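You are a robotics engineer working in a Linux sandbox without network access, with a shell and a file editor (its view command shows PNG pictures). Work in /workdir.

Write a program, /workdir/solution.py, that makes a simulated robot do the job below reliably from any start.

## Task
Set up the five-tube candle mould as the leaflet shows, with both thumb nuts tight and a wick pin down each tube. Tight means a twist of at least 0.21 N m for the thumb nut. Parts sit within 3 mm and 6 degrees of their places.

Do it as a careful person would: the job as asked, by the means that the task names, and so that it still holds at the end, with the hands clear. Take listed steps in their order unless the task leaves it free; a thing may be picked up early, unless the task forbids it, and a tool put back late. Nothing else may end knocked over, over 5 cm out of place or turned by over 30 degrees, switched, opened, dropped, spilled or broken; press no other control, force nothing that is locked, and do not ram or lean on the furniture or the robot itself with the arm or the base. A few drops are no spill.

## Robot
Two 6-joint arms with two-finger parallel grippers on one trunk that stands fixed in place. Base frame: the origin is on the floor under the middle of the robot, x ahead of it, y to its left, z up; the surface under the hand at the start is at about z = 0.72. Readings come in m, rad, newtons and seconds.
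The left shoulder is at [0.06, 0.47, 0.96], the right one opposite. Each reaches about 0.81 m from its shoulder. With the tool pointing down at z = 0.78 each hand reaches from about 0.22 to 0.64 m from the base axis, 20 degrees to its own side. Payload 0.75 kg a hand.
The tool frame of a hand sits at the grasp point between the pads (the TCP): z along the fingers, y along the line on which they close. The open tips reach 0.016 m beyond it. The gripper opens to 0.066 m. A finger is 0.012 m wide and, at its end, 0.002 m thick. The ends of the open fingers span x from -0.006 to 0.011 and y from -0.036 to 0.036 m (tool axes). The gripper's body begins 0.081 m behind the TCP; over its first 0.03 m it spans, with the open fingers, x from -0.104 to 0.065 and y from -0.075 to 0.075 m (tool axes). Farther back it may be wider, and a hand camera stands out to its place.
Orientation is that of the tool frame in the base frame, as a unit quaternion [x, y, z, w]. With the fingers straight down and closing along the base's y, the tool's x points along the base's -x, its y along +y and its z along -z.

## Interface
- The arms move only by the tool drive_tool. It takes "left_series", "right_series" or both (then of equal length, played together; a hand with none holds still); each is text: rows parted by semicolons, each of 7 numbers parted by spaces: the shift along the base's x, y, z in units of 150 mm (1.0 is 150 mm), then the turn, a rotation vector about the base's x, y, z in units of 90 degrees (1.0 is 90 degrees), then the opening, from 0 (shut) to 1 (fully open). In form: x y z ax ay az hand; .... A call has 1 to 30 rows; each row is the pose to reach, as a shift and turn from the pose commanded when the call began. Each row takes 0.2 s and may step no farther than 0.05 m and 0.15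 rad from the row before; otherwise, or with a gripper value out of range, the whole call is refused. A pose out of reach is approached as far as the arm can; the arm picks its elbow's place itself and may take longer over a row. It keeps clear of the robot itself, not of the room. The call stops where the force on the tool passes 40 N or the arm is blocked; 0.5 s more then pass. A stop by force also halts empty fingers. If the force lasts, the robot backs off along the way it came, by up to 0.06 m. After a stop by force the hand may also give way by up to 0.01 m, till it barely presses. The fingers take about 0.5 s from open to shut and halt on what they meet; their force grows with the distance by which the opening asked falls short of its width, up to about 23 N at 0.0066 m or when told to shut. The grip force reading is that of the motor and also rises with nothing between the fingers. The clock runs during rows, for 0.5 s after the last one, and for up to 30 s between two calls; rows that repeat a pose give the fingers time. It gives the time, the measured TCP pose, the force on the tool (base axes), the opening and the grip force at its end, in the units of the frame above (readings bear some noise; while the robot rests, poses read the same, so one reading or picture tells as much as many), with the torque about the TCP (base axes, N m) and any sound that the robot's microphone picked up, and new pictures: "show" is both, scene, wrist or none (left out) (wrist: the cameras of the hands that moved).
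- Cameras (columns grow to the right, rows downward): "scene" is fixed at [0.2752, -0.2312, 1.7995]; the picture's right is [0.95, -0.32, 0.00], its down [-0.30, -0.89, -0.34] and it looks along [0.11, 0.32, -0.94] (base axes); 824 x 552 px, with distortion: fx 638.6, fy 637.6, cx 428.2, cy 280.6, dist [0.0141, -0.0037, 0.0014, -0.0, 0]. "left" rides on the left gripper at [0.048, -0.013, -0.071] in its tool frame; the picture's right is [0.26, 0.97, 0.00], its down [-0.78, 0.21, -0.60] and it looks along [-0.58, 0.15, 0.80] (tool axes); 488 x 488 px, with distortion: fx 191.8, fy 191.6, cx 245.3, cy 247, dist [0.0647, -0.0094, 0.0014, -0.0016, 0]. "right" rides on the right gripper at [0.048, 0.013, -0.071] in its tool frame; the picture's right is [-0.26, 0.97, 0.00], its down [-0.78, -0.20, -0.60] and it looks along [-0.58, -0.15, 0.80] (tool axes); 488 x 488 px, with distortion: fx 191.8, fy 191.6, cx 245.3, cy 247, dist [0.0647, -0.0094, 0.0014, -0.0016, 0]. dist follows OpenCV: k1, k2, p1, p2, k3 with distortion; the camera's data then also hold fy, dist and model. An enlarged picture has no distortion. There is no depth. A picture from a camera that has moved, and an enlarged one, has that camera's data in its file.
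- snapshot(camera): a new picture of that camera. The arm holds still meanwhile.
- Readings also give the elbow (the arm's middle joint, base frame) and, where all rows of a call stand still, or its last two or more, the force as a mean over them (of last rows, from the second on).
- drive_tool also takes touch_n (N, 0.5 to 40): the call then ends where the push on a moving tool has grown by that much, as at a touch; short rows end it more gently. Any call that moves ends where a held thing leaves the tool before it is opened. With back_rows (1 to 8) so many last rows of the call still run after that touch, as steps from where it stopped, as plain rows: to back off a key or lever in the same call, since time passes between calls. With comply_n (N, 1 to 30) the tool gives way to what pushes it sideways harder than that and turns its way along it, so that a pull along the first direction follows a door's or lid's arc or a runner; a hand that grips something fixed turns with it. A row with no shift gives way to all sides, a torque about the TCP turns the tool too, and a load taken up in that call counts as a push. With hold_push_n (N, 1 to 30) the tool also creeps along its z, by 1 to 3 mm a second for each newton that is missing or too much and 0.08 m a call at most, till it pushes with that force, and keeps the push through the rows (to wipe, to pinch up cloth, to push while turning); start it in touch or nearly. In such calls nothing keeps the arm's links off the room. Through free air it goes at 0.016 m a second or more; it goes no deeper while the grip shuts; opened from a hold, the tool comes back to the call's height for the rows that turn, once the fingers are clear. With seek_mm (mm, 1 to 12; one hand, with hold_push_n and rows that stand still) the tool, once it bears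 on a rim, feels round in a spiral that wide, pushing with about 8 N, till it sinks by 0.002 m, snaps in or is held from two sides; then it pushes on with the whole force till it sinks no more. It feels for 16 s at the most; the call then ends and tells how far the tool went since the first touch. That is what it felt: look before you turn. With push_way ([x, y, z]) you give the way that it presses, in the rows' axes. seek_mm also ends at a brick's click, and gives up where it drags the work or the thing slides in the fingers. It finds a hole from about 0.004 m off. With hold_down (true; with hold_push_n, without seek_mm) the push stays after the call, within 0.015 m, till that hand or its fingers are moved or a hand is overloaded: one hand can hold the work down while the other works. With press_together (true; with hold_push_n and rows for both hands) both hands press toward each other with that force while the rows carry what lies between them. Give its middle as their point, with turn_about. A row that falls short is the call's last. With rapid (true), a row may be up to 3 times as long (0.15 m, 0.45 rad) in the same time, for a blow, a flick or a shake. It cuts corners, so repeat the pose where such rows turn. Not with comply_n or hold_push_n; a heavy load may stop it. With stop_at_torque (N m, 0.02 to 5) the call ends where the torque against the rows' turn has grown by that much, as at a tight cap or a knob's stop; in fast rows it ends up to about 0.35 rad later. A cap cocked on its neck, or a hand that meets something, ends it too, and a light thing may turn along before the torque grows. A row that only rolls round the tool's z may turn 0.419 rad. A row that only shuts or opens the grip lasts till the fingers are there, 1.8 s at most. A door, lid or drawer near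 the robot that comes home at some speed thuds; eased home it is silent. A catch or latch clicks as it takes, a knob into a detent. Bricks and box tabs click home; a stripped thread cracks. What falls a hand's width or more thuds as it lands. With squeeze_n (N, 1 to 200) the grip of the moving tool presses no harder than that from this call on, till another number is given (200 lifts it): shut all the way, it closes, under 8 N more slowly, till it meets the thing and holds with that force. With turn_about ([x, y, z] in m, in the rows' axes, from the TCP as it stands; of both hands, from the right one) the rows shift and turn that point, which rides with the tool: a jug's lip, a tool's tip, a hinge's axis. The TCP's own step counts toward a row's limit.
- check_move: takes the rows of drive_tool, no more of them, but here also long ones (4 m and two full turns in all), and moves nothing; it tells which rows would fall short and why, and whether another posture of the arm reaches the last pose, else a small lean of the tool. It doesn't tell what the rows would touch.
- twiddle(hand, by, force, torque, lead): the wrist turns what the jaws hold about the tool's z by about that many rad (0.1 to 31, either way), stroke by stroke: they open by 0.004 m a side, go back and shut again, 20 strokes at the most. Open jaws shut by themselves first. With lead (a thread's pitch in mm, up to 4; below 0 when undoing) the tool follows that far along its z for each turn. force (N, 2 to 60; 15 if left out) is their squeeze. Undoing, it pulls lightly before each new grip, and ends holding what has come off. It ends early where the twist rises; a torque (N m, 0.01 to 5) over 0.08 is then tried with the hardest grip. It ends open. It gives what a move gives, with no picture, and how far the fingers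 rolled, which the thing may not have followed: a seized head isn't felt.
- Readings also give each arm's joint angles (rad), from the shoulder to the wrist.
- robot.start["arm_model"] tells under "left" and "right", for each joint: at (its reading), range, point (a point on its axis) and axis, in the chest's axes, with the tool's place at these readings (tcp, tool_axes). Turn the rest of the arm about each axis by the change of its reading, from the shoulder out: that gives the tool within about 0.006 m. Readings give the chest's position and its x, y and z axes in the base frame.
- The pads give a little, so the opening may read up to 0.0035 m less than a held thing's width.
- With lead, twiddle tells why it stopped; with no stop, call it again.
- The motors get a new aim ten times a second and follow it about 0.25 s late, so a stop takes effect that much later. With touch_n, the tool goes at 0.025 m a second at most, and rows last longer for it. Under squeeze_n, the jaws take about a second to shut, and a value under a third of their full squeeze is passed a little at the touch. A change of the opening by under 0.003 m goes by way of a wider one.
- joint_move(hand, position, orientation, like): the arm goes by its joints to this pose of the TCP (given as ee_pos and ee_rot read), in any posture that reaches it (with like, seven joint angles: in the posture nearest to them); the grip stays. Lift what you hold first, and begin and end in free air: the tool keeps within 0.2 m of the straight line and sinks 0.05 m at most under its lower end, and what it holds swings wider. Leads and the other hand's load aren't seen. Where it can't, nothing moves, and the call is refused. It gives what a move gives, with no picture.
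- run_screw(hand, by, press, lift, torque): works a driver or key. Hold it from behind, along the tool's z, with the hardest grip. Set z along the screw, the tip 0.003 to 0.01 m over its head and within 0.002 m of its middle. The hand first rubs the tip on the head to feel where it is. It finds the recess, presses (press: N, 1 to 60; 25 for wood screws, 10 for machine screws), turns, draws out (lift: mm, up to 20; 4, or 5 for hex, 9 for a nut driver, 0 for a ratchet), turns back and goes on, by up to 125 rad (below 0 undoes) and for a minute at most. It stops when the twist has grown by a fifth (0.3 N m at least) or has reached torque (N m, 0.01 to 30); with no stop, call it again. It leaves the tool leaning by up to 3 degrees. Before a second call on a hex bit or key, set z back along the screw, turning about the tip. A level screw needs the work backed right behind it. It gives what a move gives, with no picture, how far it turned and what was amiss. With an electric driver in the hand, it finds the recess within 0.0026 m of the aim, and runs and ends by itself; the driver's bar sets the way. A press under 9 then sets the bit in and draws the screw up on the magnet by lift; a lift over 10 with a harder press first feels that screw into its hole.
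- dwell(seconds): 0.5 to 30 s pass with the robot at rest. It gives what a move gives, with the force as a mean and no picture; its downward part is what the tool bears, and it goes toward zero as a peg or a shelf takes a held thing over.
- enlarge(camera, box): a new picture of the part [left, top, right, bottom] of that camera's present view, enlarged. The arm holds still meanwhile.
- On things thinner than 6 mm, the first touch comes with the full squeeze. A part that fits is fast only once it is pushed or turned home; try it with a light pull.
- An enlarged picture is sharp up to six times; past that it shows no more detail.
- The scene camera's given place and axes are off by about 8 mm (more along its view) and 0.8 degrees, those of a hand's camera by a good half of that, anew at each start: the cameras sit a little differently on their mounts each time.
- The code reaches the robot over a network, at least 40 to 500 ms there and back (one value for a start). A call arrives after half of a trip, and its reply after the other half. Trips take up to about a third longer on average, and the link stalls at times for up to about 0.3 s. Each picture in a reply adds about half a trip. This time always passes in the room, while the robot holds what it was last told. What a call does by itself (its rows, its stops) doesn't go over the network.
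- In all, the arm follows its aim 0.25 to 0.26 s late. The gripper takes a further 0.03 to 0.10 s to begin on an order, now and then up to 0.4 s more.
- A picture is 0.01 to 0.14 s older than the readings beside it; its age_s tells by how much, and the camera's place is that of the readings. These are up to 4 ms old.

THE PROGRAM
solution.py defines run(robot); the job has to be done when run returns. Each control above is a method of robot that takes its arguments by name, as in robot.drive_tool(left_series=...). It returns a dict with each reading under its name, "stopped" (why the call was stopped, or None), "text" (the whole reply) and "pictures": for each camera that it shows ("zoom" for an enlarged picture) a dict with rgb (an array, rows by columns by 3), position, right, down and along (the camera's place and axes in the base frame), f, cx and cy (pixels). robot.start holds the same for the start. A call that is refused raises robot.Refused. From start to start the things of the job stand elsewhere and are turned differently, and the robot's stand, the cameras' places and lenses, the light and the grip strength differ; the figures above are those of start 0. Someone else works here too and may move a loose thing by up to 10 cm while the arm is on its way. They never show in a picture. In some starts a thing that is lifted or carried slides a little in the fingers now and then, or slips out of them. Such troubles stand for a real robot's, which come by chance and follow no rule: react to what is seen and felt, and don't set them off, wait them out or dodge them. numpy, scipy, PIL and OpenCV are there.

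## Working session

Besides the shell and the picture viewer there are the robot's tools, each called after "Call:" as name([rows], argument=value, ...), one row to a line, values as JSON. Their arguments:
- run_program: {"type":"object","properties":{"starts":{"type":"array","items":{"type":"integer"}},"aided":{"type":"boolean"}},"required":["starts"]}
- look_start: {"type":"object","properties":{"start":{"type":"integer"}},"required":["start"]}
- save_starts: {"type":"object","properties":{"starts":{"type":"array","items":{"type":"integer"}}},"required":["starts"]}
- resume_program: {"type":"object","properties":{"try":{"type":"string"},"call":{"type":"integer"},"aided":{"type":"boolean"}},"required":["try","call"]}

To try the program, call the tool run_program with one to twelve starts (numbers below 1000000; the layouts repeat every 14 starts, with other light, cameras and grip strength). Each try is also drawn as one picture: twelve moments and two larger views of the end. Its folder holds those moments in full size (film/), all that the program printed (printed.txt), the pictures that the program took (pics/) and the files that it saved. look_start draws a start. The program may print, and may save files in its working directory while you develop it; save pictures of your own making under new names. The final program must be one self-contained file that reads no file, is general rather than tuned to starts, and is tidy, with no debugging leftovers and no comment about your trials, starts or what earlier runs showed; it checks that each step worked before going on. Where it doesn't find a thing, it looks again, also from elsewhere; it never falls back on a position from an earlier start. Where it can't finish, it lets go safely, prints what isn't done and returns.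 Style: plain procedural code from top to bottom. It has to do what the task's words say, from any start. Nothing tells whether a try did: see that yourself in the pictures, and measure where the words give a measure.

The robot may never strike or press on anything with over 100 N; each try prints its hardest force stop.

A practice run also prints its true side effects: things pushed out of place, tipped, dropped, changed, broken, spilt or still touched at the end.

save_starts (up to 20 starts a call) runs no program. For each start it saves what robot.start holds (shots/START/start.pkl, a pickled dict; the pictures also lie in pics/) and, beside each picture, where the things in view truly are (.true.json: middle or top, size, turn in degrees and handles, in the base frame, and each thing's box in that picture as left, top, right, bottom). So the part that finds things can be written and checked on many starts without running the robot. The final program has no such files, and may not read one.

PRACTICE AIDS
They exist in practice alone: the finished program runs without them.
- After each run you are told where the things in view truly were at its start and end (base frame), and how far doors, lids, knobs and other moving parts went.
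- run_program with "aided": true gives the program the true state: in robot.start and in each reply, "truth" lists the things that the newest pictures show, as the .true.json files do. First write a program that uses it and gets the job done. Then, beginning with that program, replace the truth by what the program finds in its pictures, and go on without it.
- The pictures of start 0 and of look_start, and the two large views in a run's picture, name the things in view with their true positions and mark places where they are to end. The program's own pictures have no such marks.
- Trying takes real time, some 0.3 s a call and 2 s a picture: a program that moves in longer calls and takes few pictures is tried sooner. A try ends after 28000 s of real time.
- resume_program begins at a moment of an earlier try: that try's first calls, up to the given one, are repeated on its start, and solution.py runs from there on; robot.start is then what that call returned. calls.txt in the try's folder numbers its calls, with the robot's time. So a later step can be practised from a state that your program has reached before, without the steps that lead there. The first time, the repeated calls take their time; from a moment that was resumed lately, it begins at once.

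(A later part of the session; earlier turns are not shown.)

Call:
run_program(starts=[88,98,99,100,101,103,104,105,106,107,108,109], aided=true)

```text
start 88: the program ran to its end; ended at 2375 s after 1229 calls; force stops 0; side effects: none; picture: runs/028_start88/film.png
truly, at the start (base frame, m): mould base middle [0.343, 0.101, 0.794], turned 120.0 degrees; tip seal middle [0.679, 0.368, 0.735], turned 83.0 degrees; mould tube middle [0.375, 0.284, 0.76], turned -39.0 degrees; tip seal middle [0.43, 0.451, 0.735], turned 73.0 degrees; mould tube middle [0.482, 0.241, 0.76], turned -53.0 degrees; wick pin middle [0.481, -0.243, 0.785], turned -75.0 degrees; tip seal middle [0.362, 0.356, 0.735], turned -170.0 degrees; mould tube middle [0.534, 0.426, 0.76], turned -101.0 degrees; wick pin middle [0.495, -0.291, 0.785], turned -75.0 degrees; tip seal middle [0.285, 0.384, 0.735], turned 118.0 degrees; mould tube middle [0.447, 0.321, 0.76], turned 92.0 degrees; wick pin middle [0.523, -0.206, 0.785], turned -75.0 degrees; tip seal middle [0.415, 0.392, 0.735], turned 56.0 degrees; mould tube middle [0.473, 0.389, 0.76], turned -159.0 degrees; pouring trough middle [0.508, 0.031, 0.731], turned -95.0 degrees; pin guide middle [0.608, 0.062, 0.731], turned 78.0 degrees
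truly, at the end (base frame, m): mould base middle [0.347, 0.102, 0.794], turned 121.0 degrees; tip seal middle [0.367, 0.068, 0.745], turned 53.0 degrees; mould tube middle [0.368, 0.068, 0.788], turned -60.0 degrees; wick pin middle [0.348, 0.102, 0.81], turned -41.0 degrees; tip seal middle [0.306, 0.171, 0.745], turned -38.0 degrees; mould tube middle [0.388, 0.034, 0.788], turned -71.0 degrees; wick pin middle [0.388, 0.034, 0.81], turned -62.0 degrees; tip seal middle [0.388, 0.033, 0.745], turned -36.0 degrees; mould tube middle [0.306, 0.171, 0.788], turned -152.0 degrees; wick pin middle [0.368, 0.068, 0.81], turned -57.0 degrees; tip seal middle [0.347, 0.102, 0.745], turned 87.0 degrees; mould tube middle [0.347, 0.103, 0.788], turned 60.0 degrees; tip seal middle [0.327, 0.137, 0.745], turned 18.0 degrees; mould tube middle [0.327, 0.137, 0.788], turned 162.0 degrees; pouring trough middle [0.347, 0.102, 0.834], turned 121.0 degrees; pin guide middle [0.347, 0.102, 0.844], turned -59.0 degrees
Setback: the bar is not where it was
The mould is set up.
real 4160 cpu 207 sim 2375

start 98: the program ran to its end; ended at 2494 s after 1586 calls; force stops 0; side effects: none; picture: runs/028_start98/film.png
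truly, at the start (base frame, m): mould base middle [0.51, 0.097, 0.794], turned -89.0 degrees; tip seal middle [0.51, 0.387, 0.735], turned 94.0 degrees; mould tube middle [0.714, 0.343, 0.76], turned -38.0 degrees; wick pin middle [0.524, -0.13, 0.785], turned -73.0 degrees; tip seal middle [0.25, 0.338, 0.735], turned 48.0 degrees; mould tube middle [0.699, 0.148, 0.76], turned 11.0 degrees; wick pin middle [0.539, -0.178, 0.785], turned -73.0 degrees; tip seal middle [0.521, 0.505, 0.735], turned -43.0 degrees; mould tube middle [0.383, 0.104, 0.76], turned 86.0 degrees; wick pin middle [0.554, -0.226, 0.785], turned -73.0 degrees; tip seal middle [0.696, 0.512, 0.735], turned 121.0 degrees; mould tube middle [0.421, 0.162, 0.76], turned -114.0 degrees; wick pin middle [0.579, -0.139, 0.785], turned -73.0 degrees; tip seal middle [0.315, 0.288, 0.735], turned -57.0 degrees; mould tube middle [0.392, 0.255, 0.76], turned 150.0 degrees; wick pin middle [0.594, -0.187, 0.785], turned -73.0 degrees
truly, at the end (base frame, m): mould base middle [0.515, 0.1, 0.794], turned -88.0 degrees; tip seal middle [0.515, 0.099, 0.745], turned 53.0 degrees; mould tube middle [0.512, 0.179, 0.788], turned -115.0 degrees; wick pin middle [0.513, 0.18, 0.81], turned 20.0 degrees; tip seal middle [0.517, 0.06, 0.745], turned -171.0 degrees; mould tube middle [0.517, 0.06, 0.788], turned 52.0 degrees; wick pin middle [0.515, 0.1, 0.81], turned -133.0 degrees; tip seal middle [0.514, 0.139, 0.745], turned -108.0 degrees; mould tube middle [0.518, 0.02, 0.788], turned 74.0 degrees; wick pin middle [0.518, 0.02, 0.81], turned -72.0 degrees; tip seal middle [0.513, 0.179, 0.745], turned -167.0 degrees; mould tube middle [0.515, 0.099, 0.788], turned -143.0 degrees; wick pin middle [0.515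, 0.139, 0.81], turned -20.0 degrees; tip seal middle [0.518, 0.02, 0.745], turned 162.0 degrees; mould tube middle [0.514, 0.14, 0.788], turned 140.0 degrees; wick pin middle [0.517, 0.06, 0.81], turned 10.0 degrees
Setback: the seal is not where it was
The mould is set up.
real 4775 cpu 185 sim 2494

start 99: the program ran to its end; ended at 2445 s after 1451 calls; force stops 1, the hardest at 40 N; side effects: tm pin4 on the floor; picture: runs/028_start99/film.png
truly, at the start (base frame, m): mould base middle [0.341, 0.014, 0.794], turned -98.0 degrees; tip seal middle [0.43, 0.258, 0.735], turned -178.0 degrees; mould tube middle [0.392, 0.485, 0.76], turned -25.0 degrees; wick pin middle [0.442, -0.114, 0.785], turned -79.0 degrees; tip seal middle [0.464, 0.339, 0.735], turned 92.0 degrees; mould tube middle [0.467, 0.075, 0.76], turned -100.0 degrees; wick pin middle [0.452, -0.163, 0.785], turned -79.0 degrees; tip seal middle [0.666, 0.383, 0.735], turned -15.0 degrees; mould tube middle [0.285, 0.289, 0.76], turned 0.0 degrees; wick pin middle [0.461, -0.213, 0.785], turned -79.0 degrees; tip seal middle [0.246, 0.15, 0.735], turned 163.0 degrees; mould tube middle [0.498, 0.475, 0.76], turned 56.0 degrees; wick pin middle [0.496, -0.13, 0.785], turned -79.0 degrees; tip seal middle [0.459, 0.198, 0.735], turned -1.0 degrees; mould tube middle [0.366, 0.375, 0.76], turned 149.0 degrees; wick pin middle [0.505, -0.179, 0.785], turned -79.0 degrees
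truly, at the end (base frame, m): mould base middle [0.281, -0.339, 0.751], turned -113.0 degrees; tip seal middle [0.325, -0.358, 0.758], turned 39.0 degrees; mould tube middle [0.317, -0.268, 0.752], turned -113.0 degrees; tip seal middle [0.341, -0.321, 0.758], turned 71.0 degrees; mould tube middle [0.254, -0.416, 0.751], turned -106.0 degrees; wick pin middle [0.246, -0.282, 0.741], turned 71.0 degrees; tip seal middle [0.356, -0.284, 0.758], turned 70.0 degrees; mould tube middle [0.27, -0.379, 0.751], turned -111.0 degrees; wick pin middle [0.258, -0.244, 0.74], turned 121.0 degrees; tip seal middle [0.294, -0.432, 0.758], turned -117.0 degrees; mould tube middle [0.301, -0.305, 0.752], turned -140.0 degrees; wick pin middle [0.227, -0.317, 0.74], turned -135.0 degrees; tip seal middle [0.31, -0.395, 0.758], turned -134.0 degrees; mould tube middle [0.286, -0.342, 0.752], turned 63.0 degrees; pouring trough middle [0.244, -0.324, 0.746], turned -113.0 degrees; pin guide middle [0.235, -0.321, 0.741], turned 67.0 degrees
Setback: the seal is not where it was
Setback: the mould is not where it was
Setback: the right arm was stopped: stopped in row 4 (right hand): the force on the tool passed its limit at 
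Setback: the pin has left the fingers
Setback: no pin is in sight
Setback: no pin is in sight
Setback: the pin is not where it was
Setback: the pin is not where it was
Setback: the pin is not where it was
Setback: the pin is not where it was
Setback: the pin is not where it was
Setback: no pin is in sight
Setback: the pin is not where it was
Not done; still to be fitted: pin
real 4895 cpu 456 sim 2445

start 100: the program ran to its end; ended at 1965 s after 1265 calls; force stops 0; side effects: none; picture: runs/028_start100/film.png
truly, at the start (base frame, m): mould base middle [0.278, 0.247, 0.794], turned -65.0 degrees; tip seal middle [0.295, 0.446, 0.735], turned 103.0 degrees; mould tube middle [0.239, 0.441, 0.76], turned 149.0 degrees; wick pin middle [0.548, -0.108, 0.785], turned -103.0 degrees; tip seal middle [0.457, 0.431, 0.735], turned -123.0 degrees; mould tube middle [0.421, 0.177, 0.76], turned 15.0 degrees; wick pin middle [0.537, -0.157, 0.785], turned -103.0 degrees; tip seal middle [0.367, 0.006, 0.735], turned -11.0 degrees; mould tube middle [0.721, 0.376, 0.76], turned 177.0 degrees; wick pin middle [0.526, -0.206, 0.785], turned -103.0 degrees; tip seal middle [0.626, 0.15, 0.735], turned -8.0 degrees; mould tube middle [0.425, 0.367, 0.76], turned 27.0 degrees; wick pin middle [0.591, -0.144, 0.785], turned -103.0 degrees; tip seal middle [0.488, 0.525, 0.735], turned -126.0 degrees; mould tube middle [0.41, 0.308, 0.76], turned 13.0 degrees; wick pin middle [0.58, -0.192, 0.785], turned -103.0 degrees
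truly, at the end (base frame, m): mould base middle [0.279, 0.246, 0.794], turned -65.0 degrees; tip seal middle [0.262, 0.281, 0.745], turned 71.0 degrees; mould tube middle [0.245, 0.318, 0.788], turned 111.0 degrees; wick pin middle [0.245, 0.317, 0.81], turned 44.0 degrees; tip seal middle [0.279, 0.245, 0.745], turned -171.0 degrees; mould tube middle [0.313, 0.173, 0.788], turned -2.0 degrees; wick pin middle [0.279, 0.245, 0.81], turned 36.0 degrees; tip seal middle [0.313, 0.173, 0.745], turned 31.0 degrees; mould tube middle [0.262, 0.281, 0.788], turned -56.0 degrees; wick pin middle [0.314, 0.173, 0.81], turned 32.0 degrees; tip seal middle [0.296, 0.21, 0.745], turned -131.0 degrees; mould tube middle [0.28, 0.245, 0.788], turned 2.0 degrees; wick pin middle [0.262, 0.281, 0.81], turned -43.0 degrees; tip seal middle [0.245, 0.318, 0.745], turned 161.0 degrees; mould tube middle [0.296, 0.209, 0.788], turned -1.0 degrees; wick pin middle [0.296, 0.209, 0.81], turned -117.0 degrees
The mould is set up.
real 3758 cpu 134 sim 1965

start 101: the program ran to its end; ended at 2195 s after 1288 calls; force stops 0; side effects: none; picture: runs/028_start101/film.png
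truly, at the start (base frame, m): mould base middle [0.438, -0.042, 0.794], turned -92.0 degrees; tip seal middle [0.472, 0.287, 0.735], turned -177.0 degrees; mould tube middle [0.297, 0.032, 0.76], turned -34.0 degrees; wick pin middle [0.496, -0.253, 0.785], turned -59.0 degrees; tip seal middle [0.24, 0.032, 0.735], turned -28.0 degrees; mould tube middle [0.448, 0.212, 0.76], turned 138.0 degrees; wick pin middle [0.522, -0.296, 0.785], turned -59.0 degrees; tip seal middle [0.258, 0.117, 0.735], turned 75.0 degrees; mould tube middle [0.685, 0.277, 0.76], turned -177.0 degrees; wick pin middle [0.548, -0.339, 0.785], turned -59.0 degrees; tip seal middle [0.652, 0.36, 0.735], turned 20.0 degrees; mould tube middle [0.538, 0.217, 0.764], turned -37.0 degrees; wick pin middle [0.552, -0.249, 0.785], turned -59.0 degrees; tip seal middle [0.395, 0.331, 0.735], turned 113.0 degrees; mould tube middle [0.465, 0.359, 0.76], turned 135.0 degrees; wick pin middle [0.578, -0.292, 0.785], turned -59.0 degrees
truly, at the end (base frame, m): mould base middle [0.439, -0.041, 0.794], turned -92.0 degrees; tip seal middle [0.44, -0.041, 0.745], turned 131.0 degrees; mould tube middle [0.436, -0.121, 0.788], turned -45.0 degrees; wick pin middle [0.439, -0.04, 0.81], turned -50.0 degrees; tip seal middle [0.437, -0.121, 0.745], turned 163.0 degrees; mould tube middle [0.438, -0.081, 0.788], turned -167.0 degrees; wick pin middle [0.441, 0.0, 0.81], turned -32.0 degrees; tip seal middle [0.438, -0.081, 0.745], turned 178.0 degrees; mould tube middle [0.441, -0.002, 0.788], turned 122.0 degrees; wick pin middle [0.437, -0.121, 0.81], turned -32.0 degrees; tip seal middle [0.443, 0.039, 0.745], turned 21.0 degrees; mould tube middle [0.439, -0.041, 0.788], turned -62.0 degrees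; wick pin middle [0.438, -0.08, 0.81], turned -51.0 degrees; tip seal middle [0.441, -0.001, 0.745], turned 41.0 degrees; mould tube middle [0.443, 0.039, 0.788], turned 63.0 degrees; wick pin middle [0.442, 0.039, 0.81], turned -22.0 degrees
Setback: the seal is not where it was
The mould is set up.
real 3921 cpu 164 sim 2194

start 103: the program ran to its end; ended at 2256 s after 1319 calls; force stops 0; side effects: none; picture: runs/028_start103/film.png
truly, at the start (base frame, m): mould base middle [0.335, -0.095, 0.794], turned -69.0 degrees; tip seal middle [0.43, 0.35, 0.735], turned -95.0 degrees; mould tube middle [0.494, 0.143, 0.76], turned 75.0 degrees; wick pin middle [0.512, -0.127, 0.785], turned -90.0 degrees; tip seal middle [0.409, 0.114, 0.735], turned -33.0 degrees; mould tube middle [0.453, 0.207, 0.76], turned 156.0 degrees; wick pin middle [0.512, -0.177, 0.785], turned -90.0 degrees; tip seal middle [0.614, 0.48, 0.735], turned 118.0 degrees; mould tube middle [0.474, 0.027, 0.76], turned -13.0 degrees; wick pin middle [0.512, -0.227, 0.785], turned -90.0 degrees; tip seal middle [0.477, 0.082, 0.735], turned 144.0 degrees; mould tube middle [0.398, 0.521, 0.76], turned 117.0 degrees; wick pin middle [0.562, -0.152, 0.785], turned -90.0 degrees; tip seal middle [0.461, 0.468, 0.735], turned -132.0 degrees; mould tube middle [0.523, 0.293, 0.76], turned 158.0 degrees; wick pin middle [0.562, -0.202, 0.785], turned -90.0 degrees
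truly, at the end (base frame, m): mould base middle [0.336, -0.096, 0.794], turned -69.0 degrees; tip seal middle [0.336, -0.096, 0.745], turned -104.0 degrees; mould tube middle [0.35, -0.134, 0.788], turned 67.0 degrees; wick pin middle [0.35, -0.133, 0.81], turned -106.0 degrees; tip seal middle [0.35, -0.133, 0.745], turned -131.0 degrees; mould tube middle [0.336, -0.096, 0.788], turned 107.0 degrees; wick pin middle [0.322, -0.059, 0.81], turned -140.0 degrees; tip seal middle [0.365, -0.17, 0.745], turned -130.0 degrees; mould tube middle [0.365, -0.17, 0.788], turned -81.0 degrees; wick pin middle [0.307, -0.021, 0.81], turned -62.0 degrees; tip seal middle [0.307, -0.022, 0.745], turned 176.0 degrees; mould tube middle [0.307, -0.022, 0.788], turned 49.0 degrees; wick pin middle [0.366, -0.171, 0.81], turned -101.0 degrees; tip seal middle [0.321, -0.059, 0.745], turned 21.0 degrees; mould tube middle [0.321, -0.059, 0.788], turned 117.0 degrees; wick pin middle [0.336, -0.096, 0.81], turned -62.0 degrees
The mould is set up.
real 3968 cpu 179 sim 2255

start 104: the program ran to its end; ended at 3181 s after 1973 calls; force stops 0; side effects: none; picture: runs/028_start104/film.png
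truly, at the start (base frame, m): mould base middle [0.454, 0.072, 0.794], turned -93.0 degrees; tip seal middle [0.328, 0.092, 0.735], turned -3.0 degrees; mould tube middle [0.432, 0.475, 0.76], turned 9.0 degrees; wick pin middle [0.577, -0.145, 0.785], turned -110.0 degrees; tip seal middle [0.462, 0.322, 0.735], turned 121.0 degrees; mould tube middle [0.46, 0.387, 0.76], turned -73.0 degrees; wick pin middle [0.56, -0.192, 0.785], turned -110.0 degrees; tip seal middle [0.297, 0.186, 0.735], turned 107.0 degrees; mould tube middle [0.369, -0.029, 0.76], turned -162.0 degrees; wick pin middle [0.543, -0.239, 0.785], turned -110.0 degrees; tip seal middle [0.343, 0.34, 0.735], turned 21.0 degrees; mould tube middle [0.655, 0.282, 0.76], turned 90.0 degrees; wick pin middle [0.616, -0.186, 0.785], turned -110.0 degrees; tip seal middle [0.396, 0.268, 0.735], turned 55.0 degrees; mould tube middle [0.322, 0.237, 0.76], turned -127.0 degrees; wick pin middle [0.599, -0.233, 0.785], turned -110.0 degrees
truly, at the end (base frame, m): mould base middle [0.455, 0.069, 0.794], turned -93.0 degrees; tip seal middle [0.451, -0.011, 0.745], turned -167.0 degrees; mould tube middle [0.46, 0.148, 0.788], turned -63.0 degrees; wick pin middle [0.453, 0.028, 0.81], turned -76.0 degrees; tip seal middle [0.458, 0.108, 0.745], turned 126.0 degrees; mould tube middle [0.458, 0.109, 0.788], turned -106.0 degrees; wick pin middle [0.456, 0.068, 0.81], turned -114.0 degrees; tip seal middle [0.453, 0.028, 0.745], turned 15.0 degrees; mould tube middle [0.451, -0.012, 0.788], turned -125.0 degrees; wick pin middle [0.546, -0.24, 0.785], turned 157.0 degrees; tip seal middle [0.46, 0.148, 0.745], turned -51.0 degrees; mould tube middle [0.456, 0.069, 0.788], turned 15.0 degrees; wick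 pin middle [0.46, 0.148, 0.81], turned -123.0 degrees; tip seal middle [0.455, 0.069, 0.745], turned -71.0 degrees; mould tube middle [0.453, 0.028, 0.788], turned -140.0 degrees; wick pin middle [0.458, 0.108, 0.81], turned -143.0 degrees
Setback: the pin does not sit in its place
Setback: the pin does not go in
Setback: the pin does not sit in its place
Setback: the right hand does not get to its place
Setback: the right hand does not get to its place
Setback: the right hand does not get to its place
Setback: the right hand does not get to its place
Setback: the right hand does not get to its place
Setback: the right hand does not get to its place
Setback: the right hand does not get to its place
Setback: the right hand does not get to its place
Setback: the right hand does not get to its place
Setback: the right hand does not get to its place
Setback: the right hand does not get to its place
Setback: the right hand does not get to its place
Not done; still to be fitted: pin, pin
real 5761 cpu 326 sim 3180

start 105: the program ran to its end; ended at 2200 s after 1312 calls; force stops 0; side effects: none; picture: runs/028_start105/film.png
truly, at the start (base frame, m): mould base middle [0.333, -0.079, 0.794], turned -60.0 degrees; tip seal middle [0.307, 0.254, 0.735], turned 48.0 degrees; mould tube middle [0.606, 0.334, 0.76], turned -163.0 degrees; wick pin middle [0.499, -0.218, 0.785], turned -97.0 degrees; tip seal middle [0.265, 0.337, 0.735], turned -6.0 degrees; mould tube middle [0.423, 0.114, 0.76], turned -15.0 degrees; wick pin middle [0.493, -0.268, 0.785], turned -97.0 degrees; tip seal middle [0.341, 0.109, 0.735], turned 95.0 degrees; mould tube middle [0.554, 0.386, 0.76], turned 88.0 degrees; wick pin middle [0.487, -0.318, 0.785],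 turned -97.0 degrees; tip seal middle [0.467, 0.294, 0.735], turned -28.0 degrees; mould tube middle [0.454, 0.188, 0.76], turned -174.0 degrees; wick pin middle [0.546, -0.25, 0.785], turned -97.0 degrees; tip seal middle [0.238, 0.142, 0.735], turned 179.0 degrees; mould tube middle [0.391, 0.23, 0.76], turned -125.0 degrees; wick pin middle [0.539, -0.299, 0.785], turned -97.0 degrees
truly, at the end (base frame, m): mould base middle [0.332, -0.081, 0.794], turned -61.0 degrees; tip seal middle [0.333, -0.081, 0.745], turned 120.0 degrees; mould tube middle [0.314, -0.046, 0.788], turned 145.0 degrees; wick pin middle [0.294, -0.011, 0.81], turned -47.0 degrees; tip seal middle [0.294, -0.011, 0.745], turned 141.0 degrees; mould tube middle [0.372, -0.151, 0.788], turned 43.0 degrees; wick pin middle [0.352, -0.116, 0.81], turned -62.0 degrees; tip seal middle [0.371, -0.151, 0.745], turned 3.0 degrees; mould tube middle [0.294, -0.011, 0.788], turned 36.0 degrees; wick pin middle [0.313, -0.046, 0.81], turned -61.0 degrees; tip seal middle [0.313, -0.046, 0.745], turned -106.0 degrees; mould tube middle [0.333, -0.081, 0.788], turned 154.0 degrees; wick pin middle [0.372, -0.151, 0.81], turned -168.0 degrees; tip seal middle [0.352, -0.116, 0.745], turned -44.0 degrees; mould tube middle [0.352, -0.116, 0.788], turned -98.0 degrees; wick pin middle [0.332, -0.081, 0.81], turned -122.0 degrees
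Setback: the tube does not go in
The mould is set up.
real 3986 cpu 161 sim 2200

start 106: the program ran to its end; ended at 1594 s after 924 calls; force stops 0; side effects: none; picture: runs/028_start106/film.png
truly, at the start (base frame, m): mould base middle [0.451, 0.001, 0.794], turned -87.0 degrees; tip seal middle [0.584, 0.373, 0.735], turned -39.0 degrees; mould tube middle [0.282, 0.3, 0.76], turned -22.0 degrees; wick pin middle [0.586, -0.22, 0.785], turned -99.0 degrees; tip seal middle [0.406, 0.3, 0.735], turned 180.0 degrees; mould tube middle [0.737, 0.284, 0.76], turned 24.0 degrees; wick pin middle [0.578, -0.27, 0.785], turned -99.0 degrees; tip seal middle [0.32, 0.238, 0.735], turned 17.0 degrees; mould tube middle [0.364, -0.039, 0.76], turned 37.0 degrees; wick pin middle [0.571, -0.319, 0.785], turned -99.0 degrees; tip seal middle [0.254, 0.042, 0.735], turned -154.0 degrees; mould tube middle [0.45, 0.205, 0.76], turned 146.0 degrees; wick pin middle [0.632, -0.253, 0.785], turned -99.0 degrees; tip seal middle [0.442, 0.401, 0.735], turned -91.0 degrees; mould tube middle [0.505, 0.196, 0.76], turned 168.0 degrees; wick pin middle [0.624, -0.302, 0.785], turned -99.0 degrees
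truly, at the end (base frame, m): mould base middle [0.451, 0.0, 0.794], turned -86.0 degrees; tip seal middle [0.449, 0.039, 0.745], turned -75.0 degrees; mould tube middle [0.447, 0.079, 0.788], turned -9.0 degrees; wick pin middle [0.586, -0.22, 0.785], turned -99.0 degrees; tip seal middle [0.452, -0.001, 0.745], turned 123.0 degrees; mould tube middle [0.449, 0.04, 0.788], turned -13.0 degrees; wick pin middle [0.578, -0.27, 0.785], turned -99.0 degrees; tip seal middle [0.454, -0.04, 0.745], turned 131.0 degrees; mould tube middle [0.457, -0.08, 0.788], turned 100.0 degrees; wick pin middle [0.571, -0.319, 0.785], turned -99.0 degrees; tip seal middle [0.457, -0.08, 0.745], turned 8.0 degrees; mould tube middle [0.452, -0.001, 0.788], turned -150.0 degrees; wick pin middle [0.632, -0.253, 0.785], turned -99.0 degrees; tip seal middle [0.447, 0.079, 0.745], turned 114.0 degrees; mould tube middle [0.454, -0.041, 0.788], turned 153.0 degrees; wick pin middle [0.624, -0.302, 0.785], turned -99.0 degrees
Setback: the bar has left the fingers
Setback: the bar is not where it was
Setback: the bar is not where it was
Setback: the bar is not where it was
Setback: the bar is not where it was
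Setback: the bar is not where it was
Setback: the bar is not where it was
Setback: the bar is not where it was
Setback: the bar is not where it was
Setback: the bar is not where it was
Setback: the bar is not where it was
Setback: the bar is not where it was
Setback: the bar is not where it was
Setback: the bar is not where it was
Setback: the bar is not where it was
Setback: the bar is not where it was
Setback: the bar is not where it was
Setback: the bar is not where it was
Setback: the bar is not where it was
Setback: the bar is not where it was
Setback: the bar is not where it was
Setback: the bar is not where it was
Setback: the bar is not where it was
Setback: the bar is not where it was
Not done; still to be fitted: bar, nut, nut, pin, pin, pin, pin, pin
real 2659 cpu 572 sim 1594

start 107: the program ran to its end; ended at 1902 s after 1237 calls; force stops 0; side effects: none; picture: runs/028_start107/film.png
truly, at the start (base frame, m): mould base middle [0.356, -0.069, 0.794], turned -89.0 degrees; tip seal middle [0.665, 0.209, 0.735], turned 40.0 degrees; mould tube middle [0.407, 0.305, 0.76], turned -23.0 degrees; wick pin middle [0.415, -0.309, 0.785], turned -96.0 degrees; tip seal middle [0.466, 0.282, 0.735], turned 176.0 degrees; mould tube middle [0.464, 0.079, 0.76], turned 88.0 degrees; wick pin middle [0.409, -0.359, 0.785], turned -96.0 degrees; tip seal middle [0.338, 0.143, 0.735], turned 177.0 degrees; mould tube middle [0.455, -0.038, 0.76], turned 133.0 degrees; wick pin middle [0.404, -0.409, 0.785], turned -96.0 degrees; tip seal middle [0.399, 0.163, 0.735], turned 95.0 degrees; mould tube middle [0.566, 0.302, 0.76], turned -135.0 degrees; wick pin middle [0.462, -0.34, 0.785], turned -96.0 degrees; tip seal middle [0.47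, 0.164, 0.735], turned -133.0 degrees; mould tube middle [0.529, 0.251, 0.76], turned 62.0 degrees; wick pin middle [0.456, -0.389, 0.785], turned -96.0 degrees
truly, at the end (base frame, m): mould base middle [0.357, -0.071, 0.794], turned -90.0 degrees; tip seal middle [0.357, -0.032, 0.745], turned 60.0 degrees; mould tube middle [0.357, 0.008, 0.788], turned -71.0 degrees; wick pin middle [0.357, -0.151, 0.81], turned -81.0 degrees; tip seal middle [0.357, 0.009, 0.745], turned 68.0 degrees; mould tube middle [0.358, -0.111, 0.788], turned 50.0 degrees; wick pin middle [0.357, -0.112, 0.81], turned -71.0 degrees; tip seal middle [0.358, -0.151, 0.745], turned 123.0 degrees; mould tube middle [0.357, -0.151, 0.788], turned 162.0 degrees; wick pin middle [0.356, 0.008, 0.81], turned -53.0 degrees; tip seal middle [0.357, -0.111, 0.745], turned 133.0 degrees; mould tube middle [0.357, -0.031, 0.788], turned -173.0 degrees; wick pin middle [0.357, -0.071, 0.81], turned -69.0 degrees; tip seal middle [0.357, -0.071, 0.745], turned -175.0 degrees; mould tube middle [0.358, -0.071, 0.788], turned 1.0 degrees; wick pin middle [0.357, -0.031, 0.81], turned -74.0 degrees
Setback: the seal is not where it was
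The mould is set up.
real 3609 cpu 133 sim 1901

start 108: the program ran to its end; ended at 2405 s after 1446 calls; force stops 0; side effects: none; picture: runs/028_start108/film.png
truly, at the start (base frame, m): mould base middle [0.387, 0.059, 0.794], turned -104.0 degrees; tip seal middle [0.248, 0.239, 0.735], turned -176.0 degrees; mould tube middle [0.475, 0.472, 0.76], turned -102.0 degrees; wick pin middle [0.516, -0.123, 0.785], turned -96.0 degrees; tip seal middle [0.395, 0.283, 0.735], turned -102.0 degrees; mould tube middle [0.603, 0.484, 0.76], turned 137.0 degrees; wick pin middle [0.512, -0.172, 0.785], turned -96.0 degrees; tip seal middle [0.455, 0.247, 0.735], turned 67.0 degrees; mould tube middle [0.74, 0.332, 0.76], turned -45.0 degrees; wick pin middle [0.507, -0.222, 0.785], turned -96.0 degrees; tip seal middle [0.401, 0.409, 0.735], turned -166.0 degrees; mould tube middle [0.542, 0.348, 0.764], turned 67.0 degrees; wick pin middle [0.564, -0.152, 0.785], turned -96.0 degrees; tip seal middle [0.739, 0.265, 0.735], turned -89.0 degrees; mould tube middle [0.332, 0.351, 0.76], turned 41.0 degrees; wick pin middle [0.559, -0.202, 0.785], turned -96.0 degrees
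truly, at the end (base frame, m): mould base middle [0.388, 0.06, 0.794], turned -104.0 degrees; tip seal middle [0.368, -0.018, 0.745], turned -59.0 degrees; mould tube middle [0.398, 0.099, 0.788], turned -148.0 degrees; wick pin middle [0.398, 0.099, 0.81], turned -91.0 degrees; tip seal middle [0.398, 0.098, 0.745], turned -127.0 degrees; wick pin middle [0.369, -0.018, 0.81], turned -9.0 degrees; tip seal middle [0.378, 0.021, 0.745], turned -5.0 degrees; mould tube middle [0.369, -0.017, 0.788], turned -139.0 degrees; wick pin middle [0.388, 0.06, 0.81], turned -49.0 degrees; tip seal middle [0.408, 0.137, 0.745], turned 75.0 degrees; mould tube middle [0.378, 0.021, 0.788], turned 1.0 degrees; wick pin middle [0.409, 0.138, 0.81], turned -116.0 degrees; tip seal middle [0.389, 0.06, 0.745], turned -95.0 degrees; mould tube middle [0.388, 0.06, 0.788], turned -14.0 degrees; wick pin middle [0.378, 0.021, 0.81], turned -79.0 degrees; pouring trough middle [0.389, 0.059, 0.834], turned -104.0 degrees
Setback: the tube does not go in
Setback: the right hand does not get to its place
Setback: the right hand does not get to its place
Setback: the right hand does not get to its place
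Setback: the right hand does not get to its place
The mould is set up.
real 4482 cpu 254 sim 2405

start 109: the program ran to its end; ended at 3860 s after 1750 calls; force stops 0; side effects: none; picture: runs/028_start109/film.png
truly, at the start (base frame, m): mould base middle [0.438, -0.04, 0.794], turned -90.0 degrees; tip seal middle [0.543, 0.091, 0.735], turned -77.0 degrees; mould tube middle [0.463, 0.189, 0.76], turned 35.0 degrees; wick pin middle [0.439, -0.287, 0.785], turned -82.0 degrees; tip seal middle [0.62, 0.352, 0.735], turned 9.0 degrees; mould tube middle [0.311, 0.206, 0.76], turned 31.0 degrees; wick pin middle [0.446, -0.337, 0.785], turned -82.0 degrees; tip seal middle [0.373, 0.179, 0.735], turned 158.0 degrees; mould tube middle [0.36, 0.287, 0.76], turned -132.0 degrees; wick pin middle [0.454, -0.386, 0.785], turned -82.0 degrees; tip seal middle [0.629, 0.05, 0.735], turned 102.0 degrees; mould tube middle [0.448, 0.273, 0.76], turned -92.0 degrees; wick pin middle [0.492, -0.305, 0.785], turned -82.0 degrees; tip seal middle [0.68, 0.243, 0.735], turned 16.0 degrees; mould tube middle [0.549, 0.02, 0.76], turned -161.0 degrees; wick pin middle [0.499, -0.354, 0.785], turned -82.0 degrees
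truly, at the end (base frame, m): mould base middle [0.44, -0.037, 0.794], turned -90.0 degrees; tip seal middle [0.441, -0.077, 0.745], turned -67.0 degrees; mould tube middle [0.441, -0.077, 0.788], turned 94.0 degrees; wick pin middle [0.417, -0.09, 0.8], turned -161.0 degrees; tip seal middle [0.44, 0.042, 0.745], turned 98.0 degrees; mould tube middle [0.44, -0.037, 0.788], turned -119.0 degrees; wick pin middle [0.441, -0.037, 0.81], turned -62.0 degrees; tip seal middle [0.44, -0.038, 0.745], turned -13.0 degrees; mould tube middle [0.44, 0.043, 0.788], turned 177.0 degrees; wick pin middle [0.444, -0.072, 0.882], turned 11.0 degrees; tip seal middle [0.441, -0.117, 0.745], turned 66.0 degrees; mould tube middle [0.44, 0.003, 0.788], turned 46.0 degrees; wick pin middle [0.44, 0.043, 0.81], turned -19.0 degrees; tip seal middle [0.44, 0.002, 0.745], turned 36.0 degrees; mould tube middle [0.441, -0.117, 0.788], turned -124.0 degrees; wick pin middle [0.44, 0.003, 0.81], turned -43.0 degrees
Setback: the pin does not sit in its place
Setback: the pin is not where it was
Setback: the pin does not sit in its place
Setback: the left hand does not get to its place
Setback: the left hand does not get to its place
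Setback: the pin is not where it was
Setback: the pin is not where it was
Setback: the pin is not where it was
Setback: the pin is not where it was
Setback: the pin is not where it was
Setback: the pin is not where it was
Setback: the pin is not where it was
Not done; still to be fitted: pin, pin
real 6194 cpu 571 sim 3859
```

```bash
cd /workdir; ls; wc -l src/*.py
```

```text
__pycache__
build.sh
exp
pics
runs
shots
solution.py
src
start0
tools
v
   141 src/10_core.py
   140 src/20_shapes.py
   167 src/30_fit.py
   148 src/40_robot.py
   227 src/45_move.py
   354 src/50_find.py
   110 src/60_calibrate.py
   302 src/70_plan.py
   448 src/80_handle.py
   143 src/90_run.py
  2180 total
```

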